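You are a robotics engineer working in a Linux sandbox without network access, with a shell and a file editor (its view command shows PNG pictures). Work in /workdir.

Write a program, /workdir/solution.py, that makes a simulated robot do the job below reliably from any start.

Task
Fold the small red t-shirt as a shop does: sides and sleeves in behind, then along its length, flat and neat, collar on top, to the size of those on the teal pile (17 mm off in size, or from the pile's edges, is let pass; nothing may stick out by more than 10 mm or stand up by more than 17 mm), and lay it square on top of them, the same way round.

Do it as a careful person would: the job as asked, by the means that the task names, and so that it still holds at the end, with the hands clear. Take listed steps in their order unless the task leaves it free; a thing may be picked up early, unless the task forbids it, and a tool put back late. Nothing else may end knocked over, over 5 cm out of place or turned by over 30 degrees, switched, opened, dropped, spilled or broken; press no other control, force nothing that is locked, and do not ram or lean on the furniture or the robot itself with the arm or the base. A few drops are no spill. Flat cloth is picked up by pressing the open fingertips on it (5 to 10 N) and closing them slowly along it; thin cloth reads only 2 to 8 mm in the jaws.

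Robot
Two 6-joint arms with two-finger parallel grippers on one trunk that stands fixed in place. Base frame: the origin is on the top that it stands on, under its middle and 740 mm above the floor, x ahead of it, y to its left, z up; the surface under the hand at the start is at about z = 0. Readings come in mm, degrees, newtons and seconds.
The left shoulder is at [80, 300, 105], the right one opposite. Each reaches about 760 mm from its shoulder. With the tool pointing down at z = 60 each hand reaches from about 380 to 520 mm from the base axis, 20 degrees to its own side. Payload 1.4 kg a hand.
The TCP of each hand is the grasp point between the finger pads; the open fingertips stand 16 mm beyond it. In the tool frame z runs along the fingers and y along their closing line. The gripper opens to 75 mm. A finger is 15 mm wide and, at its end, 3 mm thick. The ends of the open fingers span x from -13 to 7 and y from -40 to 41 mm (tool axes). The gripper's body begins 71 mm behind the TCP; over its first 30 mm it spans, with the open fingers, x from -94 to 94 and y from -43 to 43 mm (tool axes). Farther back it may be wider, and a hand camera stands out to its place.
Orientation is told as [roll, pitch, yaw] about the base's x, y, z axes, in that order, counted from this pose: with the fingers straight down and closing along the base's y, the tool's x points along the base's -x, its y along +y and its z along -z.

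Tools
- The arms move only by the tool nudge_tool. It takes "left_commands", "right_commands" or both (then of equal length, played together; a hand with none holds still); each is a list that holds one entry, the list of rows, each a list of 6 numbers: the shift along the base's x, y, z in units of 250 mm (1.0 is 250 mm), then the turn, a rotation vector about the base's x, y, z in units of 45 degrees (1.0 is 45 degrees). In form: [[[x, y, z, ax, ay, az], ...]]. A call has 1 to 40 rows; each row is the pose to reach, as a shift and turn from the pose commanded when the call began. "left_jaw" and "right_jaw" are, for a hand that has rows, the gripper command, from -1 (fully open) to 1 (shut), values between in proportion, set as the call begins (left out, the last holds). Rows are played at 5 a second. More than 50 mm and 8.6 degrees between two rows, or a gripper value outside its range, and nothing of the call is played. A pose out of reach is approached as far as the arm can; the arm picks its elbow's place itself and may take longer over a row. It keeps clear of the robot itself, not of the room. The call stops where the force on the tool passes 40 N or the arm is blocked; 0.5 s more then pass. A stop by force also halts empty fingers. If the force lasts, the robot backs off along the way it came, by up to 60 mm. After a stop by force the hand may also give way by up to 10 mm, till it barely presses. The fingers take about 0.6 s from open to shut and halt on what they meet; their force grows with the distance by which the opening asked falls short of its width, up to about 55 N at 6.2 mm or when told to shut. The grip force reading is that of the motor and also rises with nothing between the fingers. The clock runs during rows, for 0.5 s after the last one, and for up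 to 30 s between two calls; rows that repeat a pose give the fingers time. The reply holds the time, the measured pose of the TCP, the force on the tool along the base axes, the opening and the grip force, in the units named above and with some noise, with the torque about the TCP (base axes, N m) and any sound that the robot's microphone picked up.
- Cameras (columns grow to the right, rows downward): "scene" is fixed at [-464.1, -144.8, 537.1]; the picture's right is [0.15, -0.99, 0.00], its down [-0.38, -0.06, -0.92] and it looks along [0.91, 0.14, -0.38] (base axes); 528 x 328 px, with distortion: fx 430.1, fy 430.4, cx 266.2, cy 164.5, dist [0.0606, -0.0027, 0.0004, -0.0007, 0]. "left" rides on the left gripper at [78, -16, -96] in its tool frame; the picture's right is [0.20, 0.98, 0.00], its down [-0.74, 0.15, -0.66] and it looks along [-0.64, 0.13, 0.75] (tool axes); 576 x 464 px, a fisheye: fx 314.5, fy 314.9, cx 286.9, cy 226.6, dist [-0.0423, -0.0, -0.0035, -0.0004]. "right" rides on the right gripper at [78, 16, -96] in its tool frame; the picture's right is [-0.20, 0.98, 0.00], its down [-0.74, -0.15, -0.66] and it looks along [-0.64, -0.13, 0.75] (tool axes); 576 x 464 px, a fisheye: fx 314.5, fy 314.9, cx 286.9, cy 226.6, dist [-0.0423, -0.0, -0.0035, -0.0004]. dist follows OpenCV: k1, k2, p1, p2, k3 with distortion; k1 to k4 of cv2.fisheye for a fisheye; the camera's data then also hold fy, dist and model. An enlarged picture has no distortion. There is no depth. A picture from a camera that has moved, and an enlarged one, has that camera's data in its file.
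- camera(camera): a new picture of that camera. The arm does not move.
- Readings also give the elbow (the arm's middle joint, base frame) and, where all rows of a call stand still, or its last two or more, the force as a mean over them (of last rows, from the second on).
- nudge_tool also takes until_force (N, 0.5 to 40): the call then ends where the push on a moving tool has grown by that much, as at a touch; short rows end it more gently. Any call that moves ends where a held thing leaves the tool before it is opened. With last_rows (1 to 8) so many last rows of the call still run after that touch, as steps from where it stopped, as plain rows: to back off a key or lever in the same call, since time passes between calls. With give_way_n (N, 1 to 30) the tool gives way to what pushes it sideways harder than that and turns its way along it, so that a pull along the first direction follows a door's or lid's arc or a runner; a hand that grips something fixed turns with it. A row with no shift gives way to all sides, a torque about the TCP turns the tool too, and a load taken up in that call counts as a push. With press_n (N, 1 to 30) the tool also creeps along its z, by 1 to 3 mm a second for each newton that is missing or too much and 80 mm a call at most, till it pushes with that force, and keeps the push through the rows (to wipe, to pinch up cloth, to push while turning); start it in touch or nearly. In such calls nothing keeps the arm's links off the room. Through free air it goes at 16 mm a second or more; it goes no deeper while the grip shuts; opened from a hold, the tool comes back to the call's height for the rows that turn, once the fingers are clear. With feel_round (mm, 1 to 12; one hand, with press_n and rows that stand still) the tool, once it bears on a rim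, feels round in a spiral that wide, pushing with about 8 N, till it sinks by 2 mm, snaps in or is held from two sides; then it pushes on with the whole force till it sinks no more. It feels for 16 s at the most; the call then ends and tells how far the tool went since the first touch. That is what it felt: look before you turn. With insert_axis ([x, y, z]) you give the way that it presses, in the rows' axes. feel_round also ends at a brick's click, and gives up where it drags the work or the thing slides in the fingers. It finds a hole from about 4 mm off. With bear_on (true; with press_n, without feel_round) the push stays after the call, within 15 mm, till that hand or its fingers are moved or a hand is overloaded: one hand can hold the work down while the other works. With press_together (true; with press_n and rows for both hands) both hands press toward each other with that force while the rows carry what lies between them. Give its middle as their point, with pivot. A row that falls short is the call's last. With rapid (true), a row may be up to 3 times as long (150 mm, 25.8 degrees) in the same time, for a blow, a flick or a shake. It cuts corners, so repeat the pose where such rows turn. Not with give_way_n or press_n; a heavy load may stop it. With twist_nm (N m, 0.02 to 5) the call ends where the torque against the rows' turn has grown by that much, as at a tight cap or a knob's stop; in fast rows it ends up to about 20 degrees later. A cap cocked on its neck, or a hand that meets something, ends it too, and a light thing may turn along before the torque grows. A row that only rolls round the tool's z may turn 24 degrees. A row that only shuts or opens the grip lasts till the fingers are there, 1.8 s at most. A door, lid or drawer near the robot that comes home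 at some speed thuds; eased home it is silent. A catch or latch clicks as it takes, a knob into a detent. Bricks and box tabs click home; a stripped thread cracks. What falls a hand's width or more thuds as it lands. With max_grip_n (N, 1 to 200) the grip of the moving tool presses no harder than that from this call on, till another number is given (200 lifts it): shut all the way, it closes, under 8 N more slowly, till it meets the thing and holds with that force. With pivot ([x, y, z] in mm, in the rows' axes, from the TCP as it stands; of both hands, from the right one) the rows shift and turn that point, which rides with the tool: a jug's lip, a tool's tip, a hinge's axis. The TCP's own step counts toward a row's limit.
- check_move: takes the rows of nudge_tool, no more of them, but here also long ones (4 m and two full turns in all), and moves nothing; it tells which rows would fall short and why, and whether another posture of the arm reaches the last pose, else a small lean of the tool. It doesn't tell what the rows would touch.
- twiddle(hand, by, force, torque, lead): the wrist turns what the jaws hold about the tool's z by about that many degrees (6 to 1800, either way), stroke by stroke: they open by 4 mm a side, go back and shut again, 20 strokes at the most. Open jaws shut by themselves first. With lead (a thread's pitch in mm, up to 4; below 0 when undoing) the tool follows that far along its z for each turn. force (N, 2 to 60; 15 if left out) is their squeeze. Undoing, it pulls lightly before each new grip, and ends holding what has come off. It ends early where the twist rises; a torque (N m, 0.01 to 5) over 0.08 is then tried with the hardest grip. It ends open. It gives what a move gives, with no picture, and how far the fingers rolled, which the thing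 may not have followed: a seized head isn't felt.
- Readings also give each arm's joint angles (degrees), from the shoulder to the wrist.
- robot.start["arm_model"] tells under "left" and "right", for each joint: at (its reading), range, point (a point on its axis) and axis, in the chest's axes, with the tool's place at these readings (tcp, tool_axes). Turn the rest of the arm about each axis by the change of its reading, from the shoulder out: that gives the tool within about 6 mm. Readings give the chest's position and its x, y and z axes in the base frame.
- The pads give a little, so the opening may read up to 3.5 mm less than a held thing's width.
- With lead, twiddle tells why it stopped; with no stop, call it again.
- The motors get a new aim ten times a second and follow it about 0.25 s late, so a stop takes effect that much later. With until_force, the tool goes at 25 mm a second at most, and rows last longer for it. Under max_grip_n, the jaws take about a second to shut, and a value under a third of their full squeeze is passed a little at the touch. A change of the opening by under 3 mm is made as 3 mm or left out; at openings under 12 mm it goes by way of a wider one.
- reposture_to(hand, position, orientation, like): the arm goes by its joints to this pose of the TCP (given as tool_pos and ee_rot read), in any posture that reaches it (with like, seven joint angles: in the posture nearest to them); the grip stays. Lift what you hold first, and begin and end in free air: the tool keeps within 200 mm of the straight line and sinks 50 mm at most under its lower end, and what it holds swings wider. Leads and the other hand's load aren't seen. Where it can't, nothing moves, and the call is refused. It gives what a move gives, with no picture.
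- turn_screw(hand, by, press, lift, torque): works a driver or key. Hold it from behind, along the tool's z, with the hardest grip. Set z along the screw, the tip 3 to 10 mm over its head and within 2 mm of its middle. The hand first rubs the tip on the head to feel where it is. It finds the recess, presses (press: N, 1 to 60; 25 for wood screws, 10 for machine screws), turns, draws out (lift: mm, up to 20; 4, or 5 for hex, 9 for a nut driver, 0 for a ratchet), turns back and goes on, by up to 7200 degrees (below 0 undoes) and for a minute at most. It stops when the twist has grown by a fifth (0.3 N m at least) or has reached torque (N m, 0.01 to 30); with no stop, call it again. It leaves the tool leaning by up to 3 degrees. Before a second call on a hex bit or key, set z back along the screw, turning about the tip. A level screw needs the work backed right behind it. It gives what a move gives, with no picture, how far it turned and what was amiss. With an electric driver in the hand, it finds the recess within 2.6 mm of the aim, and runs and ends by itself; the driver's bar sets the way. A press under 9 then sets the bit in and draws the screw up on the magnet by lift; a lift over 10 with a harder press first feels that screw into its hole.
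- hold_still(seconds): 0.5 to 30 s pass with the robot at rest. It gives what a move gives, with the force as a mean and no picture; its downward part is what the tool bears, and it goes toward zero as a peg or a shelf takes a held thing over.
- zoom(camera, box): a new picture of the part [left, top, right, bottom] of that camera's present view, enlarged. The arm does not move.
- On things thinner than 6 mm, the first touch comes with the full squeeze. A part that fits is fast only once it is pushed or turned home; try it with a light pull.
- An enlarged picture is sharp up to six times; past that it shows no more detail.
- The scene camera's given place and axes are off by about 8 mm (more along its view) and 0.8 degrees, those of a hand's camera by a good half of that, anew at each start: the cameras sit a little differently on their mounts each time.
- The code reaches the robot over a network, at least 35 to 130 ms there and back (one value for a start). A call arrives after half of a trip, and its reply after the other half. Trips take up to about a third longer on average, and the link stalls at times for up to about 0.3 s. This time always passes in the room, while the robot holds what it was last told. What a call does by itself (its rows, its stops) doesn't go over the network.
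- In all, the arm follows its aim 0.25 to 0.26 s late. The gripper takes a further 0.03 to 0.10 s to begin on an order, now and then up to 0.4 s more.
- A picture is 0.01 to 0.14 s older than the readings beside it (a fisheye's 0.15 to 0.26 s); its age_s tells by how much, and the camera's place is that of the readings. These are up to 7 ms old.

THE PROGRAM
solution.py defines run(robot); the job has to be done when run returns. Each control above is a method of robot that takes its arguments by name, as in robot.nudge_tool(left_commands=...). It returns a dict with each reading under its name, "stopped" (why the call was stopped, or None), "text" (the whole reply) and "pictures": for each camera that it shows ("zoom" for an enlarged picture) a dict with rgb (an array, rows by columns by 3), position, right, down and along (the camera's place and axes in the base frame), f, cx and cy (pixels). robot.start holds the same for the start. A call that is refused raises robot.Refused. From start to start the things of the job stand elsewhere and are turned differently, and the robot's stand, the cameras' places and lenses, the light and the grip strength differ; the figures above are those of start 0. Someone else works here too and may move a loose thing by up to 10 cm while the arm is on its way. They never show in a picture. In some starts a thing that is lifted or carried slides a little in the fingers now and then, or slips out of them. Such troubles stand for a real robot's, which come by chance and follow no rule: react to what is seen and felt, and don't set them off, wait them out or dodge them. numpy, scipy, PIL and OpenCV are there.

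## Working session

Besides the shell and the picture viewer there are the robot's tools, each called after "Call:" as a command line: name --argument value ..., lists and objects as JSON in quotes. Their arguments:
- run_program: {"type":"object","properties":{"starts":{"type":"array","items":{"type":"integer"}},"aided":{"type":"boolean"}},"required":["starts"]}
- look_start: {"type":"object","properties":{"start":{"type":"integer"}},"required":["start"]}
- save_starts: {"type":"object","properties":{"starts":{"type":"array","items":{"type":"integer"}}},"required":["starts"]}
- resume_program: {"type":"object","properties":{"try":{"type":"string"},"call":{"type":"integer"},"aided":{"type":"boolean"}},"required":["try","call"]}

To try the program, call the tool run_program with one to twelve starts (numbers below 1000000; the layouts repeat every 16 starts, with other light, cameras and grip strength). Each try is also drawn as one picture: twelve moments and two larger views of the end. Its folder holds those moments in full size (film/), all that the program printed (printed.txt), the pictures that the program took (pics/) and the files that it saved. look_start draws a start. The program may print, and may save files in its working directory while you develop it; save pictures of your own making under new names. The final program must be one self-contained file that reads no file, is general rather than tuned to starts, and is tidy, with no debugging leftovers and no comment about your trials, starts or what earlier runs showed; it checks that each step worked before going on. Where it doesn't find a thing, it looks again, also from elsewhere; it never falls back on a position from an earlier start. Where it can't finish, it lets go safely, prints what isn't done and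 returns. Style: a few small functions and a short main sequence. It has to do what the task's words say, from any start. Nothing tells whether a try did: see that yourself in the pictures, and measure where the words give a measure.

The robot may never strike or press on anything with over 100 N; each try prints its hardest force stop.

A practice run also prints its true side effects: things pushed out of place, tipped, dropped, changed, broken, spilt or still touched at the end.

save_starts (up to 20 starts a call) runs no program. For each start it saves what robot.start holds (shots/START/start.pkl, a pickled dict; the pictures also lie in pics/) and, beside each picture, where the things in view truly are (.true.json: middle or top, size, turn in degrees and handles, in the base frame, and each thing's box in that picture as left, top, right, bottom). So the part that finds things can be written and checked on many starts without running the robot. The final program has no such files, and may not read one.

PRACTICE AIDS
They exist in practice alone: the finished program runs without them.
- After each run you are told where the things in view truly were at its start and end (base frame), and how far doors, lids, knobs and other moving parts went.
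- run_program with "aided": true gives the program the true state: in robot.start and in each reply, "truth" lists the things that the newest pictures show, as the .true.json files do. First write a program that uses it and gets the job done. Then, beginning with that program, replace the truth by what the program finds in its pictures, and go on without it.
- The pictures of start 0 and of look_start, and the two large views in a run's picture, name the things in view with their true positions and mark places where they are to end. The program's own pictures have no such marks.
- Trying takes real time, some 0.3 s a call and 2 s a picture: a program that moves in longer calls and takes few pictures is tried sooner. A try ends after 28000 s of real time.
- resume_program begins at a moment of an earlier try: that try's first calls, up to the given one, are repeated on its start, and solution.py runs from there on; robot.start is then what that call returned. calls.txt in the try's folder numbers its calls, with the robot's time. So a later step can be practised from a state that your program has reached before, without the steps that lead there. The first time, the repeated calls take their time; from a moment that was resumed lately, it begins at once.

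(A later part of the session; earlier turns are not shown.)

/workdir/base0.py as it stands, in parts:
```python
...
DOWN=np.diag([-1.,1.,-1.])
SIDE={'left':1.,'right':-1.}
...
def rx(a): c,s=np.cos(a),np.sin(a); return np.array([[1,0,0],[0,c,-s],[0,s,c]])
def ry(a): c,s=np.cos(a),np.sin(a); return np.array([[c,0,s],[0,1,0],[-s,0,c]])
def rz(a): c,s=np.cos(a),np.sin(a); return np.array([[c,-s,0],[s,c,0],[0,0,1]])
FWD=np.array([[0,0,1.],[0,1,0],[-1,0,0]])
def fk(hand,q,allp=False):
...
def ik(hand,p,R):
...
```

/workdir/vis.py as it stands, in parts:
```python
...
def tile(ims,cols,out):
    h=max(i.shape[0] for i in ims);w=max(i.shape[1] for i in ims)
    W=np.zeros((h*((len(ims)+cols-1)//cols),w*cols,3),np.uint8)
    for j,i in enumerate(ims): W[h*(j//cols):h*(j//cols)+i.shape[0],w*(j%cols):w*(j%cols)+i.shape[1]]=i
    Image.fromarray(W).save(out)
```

```bash
cd /workdir && ls && cat base0.py && cat dev.py && cat vis.py && cat feat.py
```

```text
base0.py
dev.py
feat.py
k2.py
kin.py
mont.py
pics
runs
shots
solution.py
start0
t1.py
v
vis.py
import numpy as np
from scipy.spatial.transform import Rotation as Rot
DOWN=np.diag([-1.,1.,-1.])
SIDE={'left':1.,'right':-1.}
LIM=np.array([[-148,173],[-88,118],[2,175],[-88,88],[2,178],[-118,118]],float)
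def ori(roll,pitch,yaw):
    return Rot.from_euler('xyz',[roll,pitch,yaw],degrees=True).as_matrix()@DOWN
def rpy(R):
    return Rot.from_matrix(R@DOWN).as_euler('xyz',degrees=True)
def rx(a): c,s=np.cos(a),np.sin(a); return np.array([[1,0,0],[0,c,-s],[0,s,c]])
def ry(a): c,s=np.cos(a),np.sin(a); return np.array([[c,0,s],[0,1,0],[-s,0,c]])
def rz(a): c,s=np.cos(a),np.sin(a); return np.array([[c,-s,0],[s,c,0],[0,0,1]])
FWD=np.array([[0,0,1.],[0,1,0],[-1,0,0]])
def fk(hand,q,allp=False):
    s=SIDE[hand]; a=np.radians(q)
    R=rz(-s*a[0]); p=np.array([60,s*300,105.])+R@[20,0,0]; pts=[p]
    R=R@ry(a[1]); p=p+R@[0,0,264]; pts.append(p)
    R=R@ry(a[2]-np.pi/2); p=p+R@[245,0,60]; pts.append(p)
    R=R@ry(a[3]); p=p+R@[74,0,0]; pts.append(p)
    R=R@rz(s*(a[4]-np.pi/2))@rx(-s*a[5])@FWD
    p=p+R@[44,0,166.3]
    return (p,R,pts) if allp else (p,R)
def ik(hand,p,R):
    s=SIDE[hand]
    w=np.asarray(p,float)-R@[44,0,166.3]-[60,s*300,105]
    az=np.arctan2(w[1],w[0]); M=rz(-az)@R@FWD.T; d=M[:,0]
    pitch=np.arctan2(-d[2],d[0]); yaw=np.arcsin(np.clip(d[1],-1,1))
    N=rz(-yaw)@ry(-pitch)@M; roll=np.arctan2(N[2,1],N[1,1])
    u=np.hypot(w[0],w[1])-20-74*np.cos(pitch); v=w[2]+74*np.sin(pitch)
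    L=np.hypot(u,v); F=np.hypot(245,60)
    if L>264+F-.5 or L<15: return None
    sh=np.arctan2(u,v)-np.arccos((264**2+L*L-F*F)/(2*264*L))
    el=np.pi-np.arccos((264**2+F*F-L*L)/(2*264*F))+np.arctan2(60,245)
    return np.degrees([-s*az,sh,el,pitch-sh-el+np.pi/2,s*yaw+np.pi/2,-s*roll])
def margin(hand,p,R):
    q=ik(hand,p,R)
    return -99. if q is None else float(min((q-LIM[:,0]).min(),(LIM[:,1]-q).min()))
CAMP={'left':np.array([78,-16,-96.]),'right':np.array([78,16,-96.])}
CAMR={'left':np.array([[.2,.98,0],[-.74,.15,-.66],[-.64,.13,.75]]).T,'right':np.array([[-.2,.98,0],[-.74,-.15,-.66],[-.64,-.13,.75]]).T}
import time, pickle
def I(v): return ','.join(str(int(round(x))) for x in v)
class Bot:
    def __init__(s,robot):
        s.robot=robot; s.r=dict(robot.start); s.log=[]; s.n=0; s.last=None
    def pose(s,h):
        return np.array(s.r[h+'_tool_pos']),ori(*s.r[h+'_ee_rot'])
    def call(s,name,**kw):
        t=time.time(); s.n+=1; r=getattr(s.robot,name)(**kw); s.r={**s.r,**r}
        if 'time' in r:
            print(f"#{s.n} t={r['time']} real {time.time()-t:.0f}", *[f"| {h[0]} {I(r[h+'_tool_pos'])} {I(r[h+'_ee_rot'])} F{I(r[h+'_force'])} w{r[h+'_width']} g{r[h+'_grip_force']:.0f}" for h in SIDE if h+'_commands' in kw or kw.get('hand')==h])
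            ex=[l for l in r['text'].split('\n') if not l.startswith(('time','left_','right_','chest','left joints','right joints','stops so'))]
            if ex: print('   TEXT',ex)
        return r
    def path(s,paths,step=40,turn=8,hold=0,joint=False,**kw):
        """paths: hand -> list of (p,R) way points, all of equal length"""
        start={h:s.pose(h) for h in paths}; prev=dict(start); rows={h:[] for h in paths}
        for k in range(len(next(iter(paths.values())))):
            n=1; D={}
            for h in paths:
                p,R=paths[h][k]; p=prev[h][0] if p is None else np.array(p,float); R=prev[h][1] if R is None else R
                d=p-prev[h][0]; w=Rot.from_matrix(R@prev[h][1].T).as_rotvec()
                D[h]=(d,w); n=max(n,int(np.ceil(np.linalg.norm(d)/step)),int(np.ceil(np.degrees(np.linalg.norm(w))/turn)))
            if joint:
                Q={h:(ik(h,*prev[h]),ik(h,prev[h][0]+d,Rot.from_rotvec(w).as_matrix()@prev[h][1])) for h,(d,w) in D.items()}
                while True:
                    seg={h:[fk(h,a+(c-a)*i/n) for i in range(n+1)] for h,(a,c) in Q.items()}
                    if all(np.linalg.norm(u[0]-v[0])<=step+.5 and np.degrees(Rot.from_matrix(u[1]@v[1].T).magnitude())<=turn+.1 for g in seg.values() for u,v in zip(g,g[1:])): break
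                    n+=1
                for h in seg: rows[h]+=seg[h][1:]; prev[h]=seg[h][-1]
                continue
            for h,(d,w) in D.items():
                for i in range(1,n+1):
                    p=prev[h][0]+d*i/n; R=Rot.from_rotvec(w*i/n).as_matrix()@prev[h][1]
                    rows[h].append((p,R))
                prev[h]=(p,R)
        for h in rows:
            m=min(margin(h,*x) for x in rows[h])
            if m<1: print('  !! margin',h,round(m,1))
        for h in rows: rows[h]+=rows[h][-1:]*hold
        N=len(next(iter(rows.values())))
        for a in range(0,N,40):
            cm={h+'_commands':[[[float(v) for v in np.r_[(p-start[h][0])/250,Rot.from_matrix(R@start[h][1].T).as_rotvec(degrees=True)/45]] for p,R in rows[h][a:a+40]]] for h in rows}
            r=s.call('nudge_tool',**cm,**kw)
            start={h:rows[h][a:a+40][-1] for h in rows}
            if r['stopped']: break
        return r
    def go(s,h,p=None,R=None,**kw): return s.path({h:[(p,R)]},**kw)
    def both(s,l,r,**kw): return s.path({'left':[l],'right':[r]},**kw)
    def jaw(s,h,v,n=3,**kw): return s.call('nudge_tool',**{h+'_commands':[[[0]*6]*n],h+'_jaw':v},**kw)
    def shot(s,*cams):
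        for c in cams:
            r=s.call('camera',camera=c)
            s.log.append({**{k:v for k,v in s.r.items() if k!='pictures'},'cam':c,'pic':dict(r['pictures'][c])})
        s.truth()
        pickle.dump(s.log,open('log.pkl','wb'))
        return s.log[-1]['pic']
    def truth(s):
        for t in s.r.get('truth',[]):
            if 'red' in t['name']: 
                m='   truth '+' '.join(I(c) for c in t['own_corners'])+f" neck {I(t['neck'])} open {t['lies_open']} top {t['top_z']}"
                if m!=s.last: print(m)
                s.last=m; return t
def aim(h,p,tilt,roll=0):
    """tool at p, leaning away from its own base by tilt degrees from straight down"""
    az=np.degrees(np.arctan2(p[1]-300*SIDE[h],p[0]-60))
    return np.array(p,float),ori(0,-tilt,az)@rz(np.radians(roll))
def lean(h,p,close_az,tilt=None):
    """tool over p, closing along the horizontal direction close_az; leans as little as the reach needs"""
    best=None
    for t in ([tilt] if tilt is not None else range(0,40,5)):
        for a in (close_az-90,close_az+90):
            R=ori(0,-t,a); m=min(margin(h,np.array(p,float),R),margin(h,np.array(p,float)+[0,0,40],R))
            if best is None or m>best[0]: best=(m,R)
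        if best[0]>4: break
    return best[1]
def pinch(b,goals,opening=50,force=6):
    hs=list(goals); j=1-2*opening/75
    b.path({h:[(goals[h][0]+[0,0,75],goals[h][1])] for h in hs},joint=True,**{h+'_jaw':j for h in hs})
    b.path({h:[(goals[h][0]+[0,0,28],goals[h][1])] for h in hs},step=25)
    b.call('nudge_tool',**{h+'_commands':[[[0]*6]*7] for h in hs},press_n=force)
    b.shot(*hs)
    b.call('nudge_tool',**{h+'_commands':[[[0]*6]*1] for h in hs},**{h+'_jaw':1 for h in hs},press_n=force)
    b.shot(*hs)
import numpy as np, cv2, json, pickle
from PIL import Image
def loadpic(png):
    p=json.load(open(png[:-4]+'.json')); p['rgb']=np.array(Image.open(png).convert('RGB')); return p
def project(pic,P,C=None,c=None):
    C=np.c_[pic['right'],pic['down'],pic['along']] if C is None else C
    c=np.array(pic['position']) if c is None else c
    X=(np.asarray(P,float)-c)@C; r=np.hypot(X[...,0],X[...,1])+1e-9
    m=pic.get('model'); k=pic.get('dist')
    if m=='fisheye':
        t=np.arctan2(r,X[...,2]); t2=t*t; s=t*(1+t2*(k[0]+t2*(k[1]+t2*(k[2]+t2*k[3]))))/r; s=np.where(t<1.3,s,1e3)
    else:
        z=np.maximum(X[...,2],1e-3); s=1/z
        if m: r2=(r/z)**2; s=s*np.where(r2<1.5,1+k[0]*r2+k[1]*r2*r2,1e3)
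    return np.stack([pic['cx']+pic['f']*s*X[...,0],pic['cy']+pic.get('fy',pic['f'])*s*X[...,1]],-1)
def topview(pic,z=0,x=(-50,700),y=(-550,850),res=2.,C=None,c=None):
    """rows: x from far to near; cols: y from left to right"""
    X,Y=np.meshgrid(np.arange(x[1],x[0],-res),np.arange(y[1],y[0],-res),indexing='ij')
    uv=project(pic,np.stack([X,Y,np.full_like(X,z)],-1),C,c).astype(np.float32)
    return cv2.remap(pic['rgb'],uv[...,0],uv[...,1],cv2.INTER_LINEAR)
def grid(im,x=(-50,700),y=(-550,850),res=2.):
    im=im.copy()
    for a in range(int(np.ceil(x[0]/100))*100,x[1],100):
        r=min(int((x[1]-a)/res),im.shape[0]-1); im[r]=im[r]*.6+100; cv2.putText(im,str(a),(0,r),0,.35,(255,255,0))
    for a in range(int(np.ceil(y[0]/100))*100,y[1],100):
        r=min(int((y[1]-a)/res),im.shape[1]-1); im[:,r]=im[:,r]*.6+100; cv2.putText(im,str(a),(r,10),0,.35,(255,255,0))
    return im
def tile(ims,cols,out):
    h=max(i.shape[0] for i in ims);w=max(i.shape[1] for i in ims)
    W=np.zeros((h*((len(ims)+cols-1)//cols),w*cols,3),np.uint8)
    for j,i in enumerate(ims): W[h*(j//cols):h*(j//cols)+i.shape[0],w*(j%cols):w*(j%cols)+i.shape[1]]=i
    Image.fromarray(W).save(out)
import numpy as np, cv2, pickle, sys
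from k2 import *
from vis import *
def rays(pic,uv):
    x=(uv[:,0]-pic['cx'])/pic['f']; y=(uv[:,1]-pic['cy'])/pic.get('fy',pic['f']); r=np.hypot(x,y)+1e-9; k=pic['dist']
    if pic['model']=='fisheye':
        t=r.copy()
        for _ in range(8): t=r/(1+t*t*(k[0]+t*t*(k[1]+t*t*(k[2]+t*t*k[3]))))
    else:
        u=r.copy()
        for _ in range(8): u=r/(1+k[0]*u*u+k[1]*u**4)
        t=np.arctan(u)
    return np.c_[np.sin(t)*x/r,np.sin(t)*y/r,np.cos(t)]
if __name__=='__main__':
  for st in sys.argv[1:]:
    L=pickle.load(open(f'runs/011_start{st}/log.pkl','rb'))
    sift=cv2.SIFT_create(1500,contrastThreshold=.015)
    V=[]
    masks={}
    for h in SIDE:
        a=np.array([e['pic']['rgb'].mean(2) for e in L if e['cam']==h and e[h+'_width']>70])
        m=(np.percentile(a,85,axis=0)>np.percentile(a,15,axis=0)+45)&(np.percentile(a,70,axis=0)>75)
        masks[h]=cv2.erode(cv2.morphologyEx(m.astype(np.uint8),cv2.MORPH_CLOSE,np.ones((5,5))),np.ones((9,9)))
    Image.fromarray(np.hstack(list(masks.values()))*255).save('v/mask.png')
    for e in L:
        h=e['cam']; p=e['pic']
        if h!='scene' and e[h+'_width']<70: continue
        kp,d=sift.detectAndCompute(cv2.cvtColor(p['rgb'],cv2.COLOR_RGB2GRAY),masks.get(h))
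        uv=np.array([k.pt for k in kp]); d=np.sqrt(d/d.sum(1,keepdims=True))
        V.append(dict(h=h,uv=uv,ray=rays(p,uv),d=d,c=np.array(p['position']),C=np.c_[p['right'],p['down'],p['along']],q=None if h=='scene' else np.array(e[h+'_joint angles'])[[0,1,3,4,5,6]],
           tp=None if h=='scene' else np.array(e[h+'_tool_pos']),tR=None if h=='scene' else ori(*e[h+'_ee_rot'])))
    M={}
    for i in range(len(V)):
        for j in range(i):
            a,b=V[i],V[j]; S=a['d']@b['d'].T
            k=S.argmax(1); top=np.partition(S,-2,axis=1)[:,-2:]; dd=np.sqrt(np.maximum(2-2*top,0))
            ok=(dd[:,1]<.78*dd[:,0])&(S.argmax(0)[k]==np.arange(len(k)))
            ia=np.where(ok)[0]; ib=k[ok]
            if len(ia)<10: continue
            ra=a['ray'][ia]@a['C'].T; rb=b['ray'][ib]@b['C'].T; t=a['c']-b['c']; t/=np.linalg.norm(t)+1e-9
            ok=np.abs((np.cross(ra,rb)@t))<.2; ia=ia[ok]; ib=ib[ok]
            if len(ia)<10: continue
            E,inl=cv2.findEssentialMat(a['ray'][ia,:2]/a['ray'][ia,2:],b['ray'][ib,:2]/b['ray'][ib,2:],np.eye(3),cv2.RANSAC,.999,.005)
            if inl is None or inl.sum()<14: continue
            inl=inl.ravel()>0; M[i,j]=(ia[inl],ib[inl])
    for v in V: del v['d']
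    print(st,len(V),len(M),sum(len(m[0]) for m in M.values()),'cross',sum(len(m[0]) for (i,j),m in M.items() if V[i]['h']!=V[j]['h']),'scene',sum(len(m[0]) for (i,j),m in M.items() if j==0))
    pickle.dump((V,M),open(f'v/feat{st}.pkl','wb'))
```

```bash
cd /workdir && cat solution.py | tail -60; ls runs; ls runs/011_start0 | head; cat shots/0/pics/*.true.json | head -80
```

```text
        for c in cams:
            r=s.call('camera',camera=c)
            s.log.append({**{k:v for k,v in s.r.items() if k!='pictures'},'cam':c,'pic':dict(r['pictures'][c])})
        s.truth()
        pickle.dump(s.log,open('log.pkl','wb'))
        return s.log[-1]['pic']
    def truth(s):
        for t in s.r.get('truth',[]):
            if 'red' in t['name']: 
                m='   truth '+' '.join(I(c) for c in t['own_corners'])+f" neck {I(t['neck'])} open {t['lies_open']} top {t['top_z']}"
                if m!=s.last: print(m)
                s.last=m; return t
def aim(h,p,tilt,roll=0):
    """tool at p, leaning away from its own base by tilt degrees from straight down"""
    az=np.degrees(np.arctan2(p[1]-300*SIDE[h],p[0]-60))
    return np.array(p,float),ori(0,-tilt,az)@rz(np.radians(roll))
def lean(h,p,close_az,tilt=None):
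    """tool over p, closing along the horizontal direction close_az; leans as little as the reach needs"""
    best=None
    for t in ([tilt] if tilt is not None else range(0,40,5)):
        for a in (close_az-90,close_az+90):
            R=ori(0,-t,a); m=min(margin(h,np.array(p,float),R),margin(h,np.array(p,float)+[0,0,40],R))
            if best is None or m>best[0]: best=(m,R)
        if best[0]>4: break
    return best[1]
def pinch(b,goals,opening=50,force=6):
    hs=list(goals); j=1-2*opening/75
    b.path({h:[(goals[h][0]+[0,0,75],goals[h][1])] for h in hs},joint=True,**{h+'_jaw':j for h in hs})
    b.path({h:[(goals[h][0]+[0,0,28],goals[h][1])] for h in hs},step=25)
    b.call('nudge_tool',**{h+'_commands':[[[0]*6]*7] for h in hs},press_n=force)
    b.shot(*hs)
    b.call('nudge_tool',**{h+'_commands':[[[0]*6]*1] for h in hs},**{h+'_jaw':1 for h in hs},press_n=force)
    b.shot(*hs)
def run(robot):
    b=Bot(robot); b.shot('scene','left','right')
    rng=np.random.default_rng(5)
    def rnd(h):
        while True:
            z=rng.uniform(110,420) if h=='left' else rng.uniform(190,420)
            p=np.array([rng.uniform(200,500),rng.uniform(130,600) if h=='left' else rng.uniform(-480,-110),z])
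            t=rng.uniform(0,80) if rng.random()<.4 else rng.uniform(0,35)
            _,R=aim(h,p,t); R=R@rx(np.radians(rng.uniform(-25,25)))@rz(np.radians(rng.uniform(-100,100)))
            cam=p+R@CAMP[h]
            if margin(h,p,R)>6 and np.hypot(p[0]-60,p[1]-300*SIDE[h])>240 and cam[2]>(130 if h=='left' else 200) and abs(cam[1])>110: return p,R
    for i in range(22):
        b.both(rnd('left'),rnd('right'),joint=True,hold=2); b.shot('left','right')
    b.both(aim('left',(330,300,150),10),aim('right',(250,-400,220),40),joint=True)
    if abs(b.truth()['centre'][0]-280)<2:
        for az in (-70,-35,0):
          for tilt in (-30,-15,0,15):
            for roll in (0,-90,90):
                a=np.radians(az); P=[np.array([60+r*np.cos(a),300+r*np.sin(a),16]) for r in range(260,50,-15)]
                R=aim('left',P[0],tilt,roll)[1]; p0,R0=b.pose('left')
                rows=[[float(v) for v in np.r_[(p-p0)/250,Rot.from_matrix(R@R0.T).as_rotvec(degrees=True)/45]] for p in P]
                print('CHECK',az,tilt,roll,robot.check_move(left_commands=[rows])['text'][:330].replace('\n',' '))
    for p,t in (((250,180,0),0),((420,150,0),0),((440,330,0),10),((300,200,0),25)):
        b.go('left',*aim('left',np.array(p)+[0,0,70],t),joint=True,left_jaw=1)
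        b.go('left',*aim('left',np.array(p)+[0,0,35],t))
        b.call('nudge_tool',left_commands=[[[0]*6]*12],press_n=4); b.shot('left')
        b.go('left',*aim('left',np.array(p)+[0,0,70],t))
002_start1
003_start0
004_start0
005_start11
006_start11
007_start10
007_start11
007_start13
008_start13
009_start13
010_start13
011_start0
011_start10
011_start11
011_start13
011_start15
011_start2
011_start4
011_start6
011_start8
calls.txt
film
film.png
log.pkl
pics
printed.txt
solution.py
{"time_s": 0.0, "things": [{"name": "small red t-shirt", "centre": [280.0, -151.0, 43.0], "corners": [[189.0, -126.0, 51.0], [305.0, -254.0, 27.0], [376.0, -178.0, 11.0], [294.0, -60.0, 26.0]], "top_z": 129.0, "own_corners": [[295.0, -118.0, 8.0], [293.0, -178.0, 7.0], [319.0, -238.0, 7.0], [232.0, -107.0, 7.0]], "lies_open": 0.17, "neck": [279.0, -184.0, 59.0]}, {"name": "shallow washing basket", "centre": [285.0, -160.0, 28.0], "size": [235.0, 215.0, 55.0], "yaw": 98.0, "tilt": 0, "foot_top_z": [0.0, 55.0]}, {"name": "folded teal t-shirt", "centre": [255.0, 566.0, 31.0], "size": [189.0, 229.0, 21.0], "yaw": 121.0, "tilt": 0, "foot_top_z": [21.0, 42.0], "box": [462, -58, 621, 214]}, {"name": "folded teal t-shirt", "centre": [253.0, 577.0, 10.0], "size": [189.0, 229.0, 21.0], "yaw": 118.0, "tilt": 0, "foot_top_z": [-2.0, 22.0], "box": [449, -68, 621, 207]}]}{"time_s": 0.0, "things": [{"name": "small red t-shirt", "centre": [280.0, -151.0, 43.0], "corners": [[189.0, -126.0, 51.0], [305.0, -254.0, 27.0], [376.0, -178.0, 11.0], [294.0, -60.0, 26.0]], "top_z": 129.0, "own_corners": [[295.0, -118.0, 8.0], [293.0, -178.0, 7.0], [319.0, -238.0, 7.0], [232.0, -107.0, 7.0]], "lies_open": 0.17, "neck": [279.0, -184.0, 59.0], "box": [305, -108, 611, 131]}, {"name": "shallow washing basket", "centre": [285.0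, -160.0, 28.0], "size": [235.0, 215.0, 55.0], "yaw": 98.0, "tilt": 0, "foot_top_z": [0.0, 55.0], "box": [179, -105, 619, 179]}, {"name": "folded teal t-shirt", "centre": [255.0, 566.0, 31.0], "size": [189.0, 229.0, 21.0], "yaw": 121.0, "tilt": 0, "foot_top_z": [21.0, 42.0]}, {"name": "folded teal t-shirt", "centre": [253.0, 577.0, 10.0], "size": [189.0, 229.0, 21.0], "yaw": 118.0, "tilt": 0, "foot_top_z": [-2.0, 22.0]}]}{"time_s": 0.0, "things": [{"name": "small red t-shirt", "centre": [280.0, -151.0, 43.0], "corners": [[189.0, -126.0, 51.0], [305.0, -254.0, 27.0], [376.0, -178.0, 11.0], [294.0, -60.0, 26.0]], "top_z": 129.0, "own_corners": [[295.0, -118.0, 8.0], [293.0, -178.0, 7.0], [319.0, -238.0, 7.0], [232.0, -107.0, 7.0]], "lies_open": 0.17, "neck": [279.0, -184.0, 59.0], "box": [287, 220, 384, 285]}, {"name": "shallow washing basket", "centre": [285.0, -160.0, 28.0], "size": [235.0, 215.0, 55.0], "yaw": 98.0, "tilt": 0, "foot_top_z": [0.0, 55.0], "box": [277, 223, 408, 309]}, {"name": "folded teal t-shirt", "centre": [255.0, 566.0, 31.0], "size": [189.0, 229.0, 21.0], "yaw": 121.0, "tilt": 0, "foot_top_z": [21.0, 42.0], "box": [-3, 211, 45, 267]}, {"name": "folded teal t-shirt", "centre": [253.0, 577.0, 10.0], "size": [189.0, 229.0, 21.0], "yaw": 118.0, "tilt": 0, "foot_top_z": [-2.0, 22.0], "box": [-3, 261, 30, 274]}]}
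```

View /workdir/start0/pics/000_scene.png

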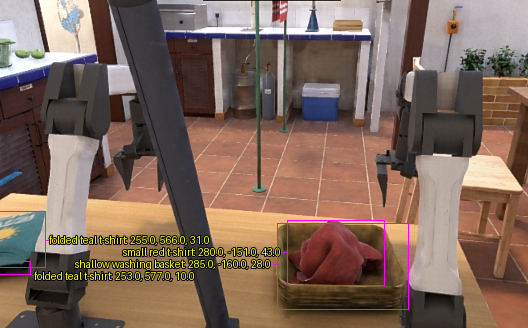

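View /workdir/runs/010_start13/film.png

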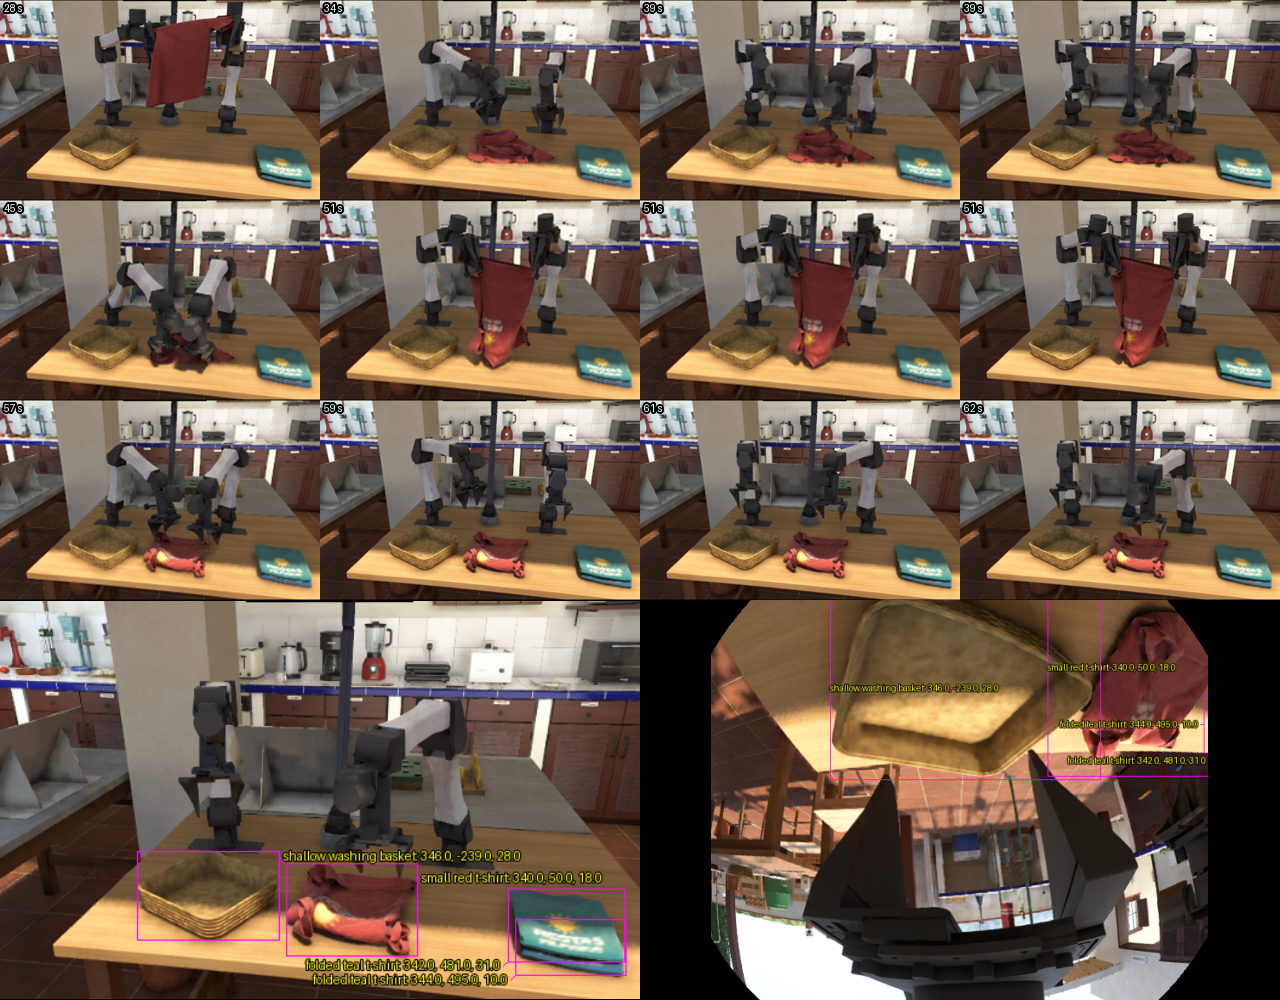

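```bash
cd /workdir && cat > ba.py <<'EOF'
import numpy as np, pickle, sys
from base0 import *
from scipy.optimize import least_squares
from scipy.sparse import lil_matrix
np.set_printoptions(precision=2,suppress=True,linewidth=170)
def load(st,per=25):
    V,M=pickle.load(open(f'v/feat{st}.pkl','rb'))
    rng=np.random.default_rng(0); I=[];J=[];A=[];B=[]
    for (i,j),(ia,ib) in M.items():
        if j==0: continue
        k=rng.permutation(len(ia))[:per]
        I+=[i]*len(k);J+=[j]*len(k);A.append(V[i]['ray'][ia[k]]);B.append(V[j]['ray'][ib[k]])
    return V,np.array(I),np.array(J),np.vstack(A),np.vstack(B)
def epi(c,C,I,J,A,B):
    ra=np.einsum('nij,nj->ni',C[I],A); rb=np.einsum('nij,nj->ni',C[J],B); t=c[I]-c[J]; t/=np.linalg.norm(t,axis=1,keepdims=True)+1e-9
    e=(np.cross(ra,rb)*t).sum(1)
    return 314*e/np.sqrt((np.cross(t,ra)**2).sum(1)+(np.cross(t,rb)**2).sum(1)+1e-4)
def frames(hand,q):
    s=SIDE[hand]; a=np.radians(q); ax=[];pt=[]
    p=np.array([60,s*300,105.]); ax.append(np.array([0,0,-s])); pt.append(p)
    R=rz(-s*a[0]); p=p+R@[20,0,0]; ax.append(R[:,1]); pt.append(p)
    R=R@ry(a[1]); p=p+R@[0,0,264]; ax.append(R[:,1]); pt.append(p)
    R=R@ry(a[2]-np.pi/2); p=p+R@[245,0,60]; ax.append(R[:,1]); pt.append(p)
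    R=R@ry(a[3]); p=p+R@[74,0,0]; ax.append(s*R[:,2]); pt.append(p)
    R=R@rz(s*(a[4]-np.pi/2)); ax.append(-s*R[:,0]); pt.append(p)
    R=R@rx(-s*a[5])@FWD
    return np.array(ax),np.array(pt),p+R@[44,0,166.3],R
def torque(hand,q):
    ax,pt,p,R=frames(hand,q)
    ms=[(1,(pt[1]+pt[2])/2,1.2),(2,(pt[2]+pt[3])/2,1.0),(3,(pt[3]+pt[4])/2,.45),(4,pt[4]+R[:,2]*20,.4),(5,pt[4]+R@[30,0,80],.7)]
    return np.array([sum(np.cross(c-pt[j],[0,0,-9.81*m])@ax[j] for k,c,m in ms if k>=j)/1000 for j in range(6)])
def poses(V,x,use):
    c=np.zeros((len(V),3));C=np.tile(np.eye(3),(len(V),1,1))
    for i,v in enumerate(V):
        if v['h']=='scene': continue
        y=x.reshape(2,-1)[int(v['h']=='right')]
        dq=y[:6]+y[12:18]*v['tau']+y[18:24]*v['dir']+y[24:30]*np.tanh(v['tau']/.05)
        p0,R0=fk(v['h'],v['q']); p,R=fk(v['h'],v['q']+dq)
        D=R@R0.T
        c[i]=p+D@(v['c']-p0)+R@y[6:9]; C[i]=D@v['C']@Rot.from_rotvec(y[9:12],degrees=True).as_matrix()
    return c,C
if __name__=='__main__':
  for st in sys.argv[1:]:
    V,I,J,A,B=load(st); prev={}
    for v in V:
        if v['h']=='scene': continue
        v['tau']=torque(v['h'],v['q']); v['dir']=np.sign(v['q']-prev.get(v['h'],v['q'])); prev[v['h']]=v['q']
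    sig=np.tile(np.r_[[3]*6,[4]*3,[.5]*3,[1]*6,[1]*6,[1]*6],2)
    x=np.zeros(60)
    for name,cols in (('off',range(12)),('flex',range(18)),('back',range(24)),('all',range(30))):
        use=np.zeros(30,bool); use[list(cols)]=1; use=np.tile(use,2)
        for fs in ((10,2) if name=='off' else (1.,)):
            def f(z):
                y=x.copy(); y[use]=z; e=epi(*poses(V,y,use),I,J,A,B)
                return np.r_[np.sign(e)*fs*np.sqrt(np.log1p((e/fs)**2)),z/sig[use]]
            x[use]=least_squares(f,x[use],max_nfev=15,x_scale=sig[use]).x
        print(st,name,'median px',np.median(np.abs(epi(*poses(V,x,use),I,J,A,B))).round(2))
    for y in x.reshape(2,-1): print(' off',y[:6],'cam',y[6:9],y[9:12],'\n   flex',y[12:18],'back',y[18:24],'gsign',y[24:30])
    pickle.dump(x,open(f'v/ba{st}.pkl','wb'))
EOF
time python3 ba.py 0 2 4
```

```text
0 off median px 0.58
0 flex median px 0.49
0 back median px 0.41
0 all median px 0.38
 off [-1.58  0.57 -0.61  2.92 -0.51  2.59] cam [-8.92  4.44  4.81] [ 0.34  0.06 -0.1 ] 
   flex [-0.    0.03  0.05  0.16  0.5  -0.  ] back [-0.15  0.01  0.01 -0.02 -0.01 -0.02] gsign [-0.    0.06 -0.07  0.09  0.09  0.02]
 off [ 0.56 -0.29  1.35 -2.27 -2.55  0.96] cam [-1.57 -1.54  0.56] [-0.19  0.15  0.12] 
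   flex [-0.    0.06 -0.09  0.33  0.96 -0.16] back [-0.12 -0.01  0.05  0.    0.01 -0.01] gsign [0.   0.36 0.15 0.1  0.02 0.06]
2 off median px 0.55
2 flex median px 0.46
2 back median px 0.39
2 all median px 0.37
 off [-0.83  0.31 -0.32 -0.78 -0.3  -0.57] cam [ 3.78 -3.17 -4.05] [-0.17 -0.27 -0.09] 
   flex [-0.    0.05  0.04  0.21  0.41  0.67] back [-0.14 -0.02  0.01  0.01 -0.02 -0.03] gsign [-0.    0.03 -0.04  0.05  0.06 -0.04]
 off [ 1.26 -0.79  1.27 -3.57  1.69  2.63] cam [-0.27 -2.83  2.97] [ 0.23 -0.35  0.02] 
   flex [ 0.    0.08 -0.03  0.37  0.87 -0.69] back [-0.12 -0.04  0.01  0.03 -0.01 -0.02] gsign [0.   0.3  0.14 0.04 0.04 0.16]
4 off median px 0.57
4 flex median px 0.53
4 back median px 0.44
4 all median px 0.41
 off [-0.71  0.58 -0.44  1.59 -0.13 -0.53] cam [ 5.33 -4.19  2.21] [-0.25 -0.12  0.1 ] 
   flex [0.   0.03 0.03 0.21 0.19 1.43] back [-0.15 -0.02  0.02  0.03 -0.06 -0.01] gsign [-0.    0.06 -0.05  0.06  0.07 -0.16]
 off [ 1.13 -0.18  0.94 -0.94  1.55 -1.1 ] cam [2.31 1.1  1.54] [ 0.32  0.1  -0.01] 
   flex [-0.    0.06 -0.03  0.33  0.47 -1.03] back [-0.15 -0.06 -0.02  0.02 -0.02 -0.04] gsign [0.   0.26 0.1  0.05 0.09 0.14]
real	2m34.322s
user	3m8.018s
sys	0m1.164s
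```

```bash
cd /workdir && cat > ba2.py <<'EOF'
import numpy as np, pickle, sys
from base0 import *
from ba import load, frames, torque
np.set_printoptions(precision=2,suppress=True,linewidth=170)
def campose(v,y):
    """camera place, axes and their derivatives"""
    F=np.c_[np.eye(6),np.zeros((6,6)),np.diag(v['tau']),np.diag(v['dir']),np.diag(np.tanh(v['tau']/.05))]
    ax,pt,p,R=frames(v['h'],v['q']+F@y); p0,R0=fk(v['h'],v['q']); D=R@R0.T
    c=p+D@(v['c']-p0)+R@y[6:9]; C=D@v['C']@Rot.from_rotvec(y[9:12],degrees=True).as_matrix()
    G=np.radians(np.vstack([ax.T,np.cross(ax,c-pt).T]))@F
    G[3:,6:9]=R; G[:3,9:12]=np.radians(C)
    return c,C,G
def fit(V,I,J,A,B,sig,x0=None,sched=(20,10,5,3,2,1,1,1,1),noise=.7):
    x0=np.zeros(60) if x0 is None else x0; x=x0.copy(); sig=np.tile(sig,2) if len(sig)==30 else sig
    for fs in sched:
        c=np.zeros((len(V),3));C=np.zeros((len(V),3,3));G=np.zeros((len(V),6,60))
        for i,v in enumerate(V):
            if v['h']=='scene': continue
            k=30*(v['h']=='right'); c[i],C[i],G[i,:,k:k+30]=campose(v,x[k:k+30])
        ra=np.einsum('nij,nj->ni',C[I],A); rb=np.einsum('nij,nj->ni',C[J],B); t=c[I]-c[J]; d=np.linalg.norm(t,axis=1,keepdims=True); t/=d
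        n=np.cross(ra,rb); e=(n*t).sum(1); ta=np.cross(t,ra); tb=np.cross(rb,t); N=(ta**2).sum(1)+(tb**2).sum(1)+1e-4; w=314/np.sqrt(N)
        gt=(n-e[:,None]*t)/d
        Jm=(np.einsum('nk,nkp->np',np.c_[np.cross(ra,tb),gt],G[I])+np.einsum('nk,nkp->np',np.c_[np.cross(rb,ta),-gt],G[J]))*w[:,None]
        e=e*w; W=1/(1+(e/fs)**2)/max(noise,fs)**2
        x=x-np.linalg.solve(Jm.T@(Jm*W[:,None])+np.diag(sig**-2.),Jm.T@(W*e)+(x-x0)/sig**2)
    return x,np.median(np.abs(e))
def prep(st,per=25):
    V,I,J,A,B=load(st,per); prev={}
    for v in V:
        if v['h']=='scene': continue
        v['tau']=torque(v['h'],v['q']); v['dir']=np.sign(v['q']-prev.get(v['h'],v['q'])); prev[v['h']]=v['q']
    return V,I,J,A,B
def tcperr(h,y,p,R):
    q=ik(h,p,R); tau=torque(h,q); P,RR=fk(h,q+y[:6]+y[12:18]*tau+y[24:30]*np.tanh(tau/.05))
    return P-p
if __name__=='__main__':
    X=[]
    for st in (0,2,4,6,8,10,11,13,15):
        D=prep(st,40); x,m=fit(*D,np.r_[[3]*6,[4]*3,[.5]*3,[.3]*6,[.3]*6,[.1]*6]); X.append(x)
        for h,y in zip(SIDE,x.reshape(2,-1)):
            s=SIDE[h]
            print(st,h[0],round(m,2),y[:6],y[6:9],y[9:12],'tcp',*[tcperr(h,y,np.array(p),DOWN).round(0) for p in ((400,300*s,120),(250,180*s,16),(420,150*s,16))])
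    X=np.array(X); np.save('v/X.npy',X)
    for k in (0,30): print(X[:,k:k+30].mean(0).reshape(5,6),'\n',X[:,k:k+30].std(0).reshape(5,6))
EOF
time python3 ba2.py
```

```text
0 l 0.38 [-1.64  0.67 -0.89  3.09 -0.51  2.56] [-8.89  4.32  4.77] [ 0.33  0.08 -0.12] tcp [-10.   6.  -0.] [-6.  7.  2.] [-6. 11. -1.]
0 r 0.38 [ 0.61  0.2   1.28 -2.48 -2.55  0.89] [-0.07 -3.04 -1.17] [-0.22  0.16  0.16] tcp [  8.  12. -11.] [-1. 11. -6.] [  0.  13. -11.]
2 l 0.36 [-0.81  0.33 -0.36 -0.76 -0.29 -0.56] [ 3.7  -3.21 -4.14] [-0.17 -0.27 -0.09] tcp [ 4.  4. -4.] [ 5.  1. -2.] [ 5.  4. -5.]
2 r 0.36 [ 1.26 -0.74  1.64 -3.78  1.7   2.66] [-0.3  -2.97  2.21] [ 0.24 -0.33  0.  ] tcp [11.  5. -9.] [ 6.  5. -7.] [  6.   8. -10.]
4 l 0.4 [-0.7   0.61 -0.49  1.65 -0.12 -0.53] [ 5.19 -4.14  2.25] [-0.25 -0.11  0.09] tcp [-5.  4. -2.] [-3.  5. -0.] [-4.  7. -4.]
4 r 0.4 [ 1.14 -0.15  0.98 -0.87  1.56 -1.07] [2.2  1.15 1.48] [ 0.32  0.12 -0.03] tcp [ 1.  1. -7.] [-2. -2. -5.] [-2.  1. -8.]
6 l 0.39 [-2.64  1.08 -1.74  2.48 -2.68 -0.56] [-1.14  3.89 -1.55] [ 0.04  0.03 -0.3 ] tcp [-5.  8. -0.] [-1.  4.  3.] [-1. 12. -1.]
6 r 0.39 [ 1.49 -0.88  2.   -4.24 -1.15 -2.02] [-1.58  0.32  2.28] [0.06 0.51 0.34] tcp [ 12.  11. -10.] [ 3. 10. -7.] [  4.  14. -10.]
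8 l 0.43 [-2.09  0.45 -1.06  0.69  0.42 -0.96] [-1.13  0.23  4.32] [ 0.31 -0.28  0.09] tcp [ 1. 14. -1.] [6. 8. 1.] [ 6. 15. -2.]
8 r 0.43 [ 2.03 -0.5   1.46 -6.96 -1.41  3.34] [ 0.84 -1.59 -4.31] [ 0.66 -0.13  0.36] tcp [ 25.  20. -12.] [12. 23. -9.] [ 14.  27. -12.]
10 l 0.33 [-0.34  0.48 -0.78  3.37 -0.7   2.3 ] [ 2.64  1.46 -0.39] [ 0.29  0.25 -0.1 ] tcp [-11.  -2.   0.] [-10.   3.   2.] [-11.   3.  -1.]
10 r 0.33 [-0.05 -0.04  1.04  0.81 -0.66 -3.41] [ 6.58 -1.84 -3.4 ] [-0.39  0.01 -0.31] tcp [-6. -1. -6.] [-9. -5. -4.] [-8. -4. -7.]
11 l 0.4 [ 1.13  0.23 -1.44  0.94  0.87 -0.53] [-1.18 -2.1  -0.24] [-0.09  0.1   0.33] tcp [ 1. -4.  1.] [ 1. -2.  2.] [-1. -4.  0.]
11 r 0.4 [-0.41  0.44  1.08  1.85  0.83 -3.5 ] [-0.09 -3.04  5.17] [ 0.29  0.22 -0.42] tcp [-9. -7. -8.] [-10. -13.  -5.] [-10. -12.  -9.]
13 l 0.44 [-0.66  0.04 -0.46 -0.82  2.95 -1.81] [ 4.61 -2.37 -5.03] [-0.35 -0.32 -0.06] tcp [ 5. 14. -2.] [10.  9. -1.] [ 9. 12. -3.]
13 r 0.44 [ 2.25 -0.19  0.53 -6.31  1.49  3.65] [ 6.07  1.31 -8.6 ] [-0.19 -0.1   0.12] tcp [ 24.  13. -11.] [16. 17. -8.] [ 16.  21. -12.]
15 l 0.33 [-1.25  0.61 -0.02  3.67 -1.34  1.91] [ 1.66 -4.14 -3.24] [ 0.11 -0.07  0.06] tcp [-15.   2.  -3.] [-14.   7.   0.] [-14.   9.  -4.]
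15 r 0.33 [ 1.46  0.4   0.51  0.11  1.49 -0.68] [ 2.3  -1.38 -6.43] [-0.17  0.37  0.35] tcp [-1.  4. -7.] [-4. -2. -5.] [-6.  3. -9.]
[[-1.    0.5  -0.81  1.59 -0.16  0.2 ]
 [ 0.61 -0.67 -0.36  0.02 -0.07 -0.01]
 [ 0.    0.04  0.06  0.18  0.38  0.35]
 [-0.14 -0.01  0.    0.   -0.04 -0.02]
 [ 0.    0.   -0.    0.07  0.06 -0.01]] 
 [[1.03 0.28 0.51 1.6  1.46 1.51]
 [4.1  3.1  3.35 0.24 0.19 0.17]
 [0.   0.01 0.02 0.05 0.11 0.22]
 [0.01 0.02 0.01 0.02 0.01 0.01]
 [0.   0.   0.   0.04 0.01 0.04]]
[[ 1.09 -0.16  1.17 -2.43  0.14 -0.02]
 [ 1.77 -1.23 -1.42  0.07  0.09  0.06]
 [ 0.    0.06 -0.04  0.29  0.64 -0.2 ]
 [-0.12 -0.03  0.01  0.   -0.01 -0.01]
 [ 0.    0.35  0.    0.09  0.05  0.08]] 
 [[0.84 0.45 0.46 2.95 1.51 2.62]
 [2.69 1.65 4.32 0.32 0.25 0.27]
 [0.   0.01 0.03 0.09 0.22 0.23]
 [0.01 0.01 0.02 0.01 0.02 0.03]
 [0.   0.11 0.   0.04 0.02 0.07]]
real	0m8.858s
user	0m13.277s
sys	0m1.583s
```

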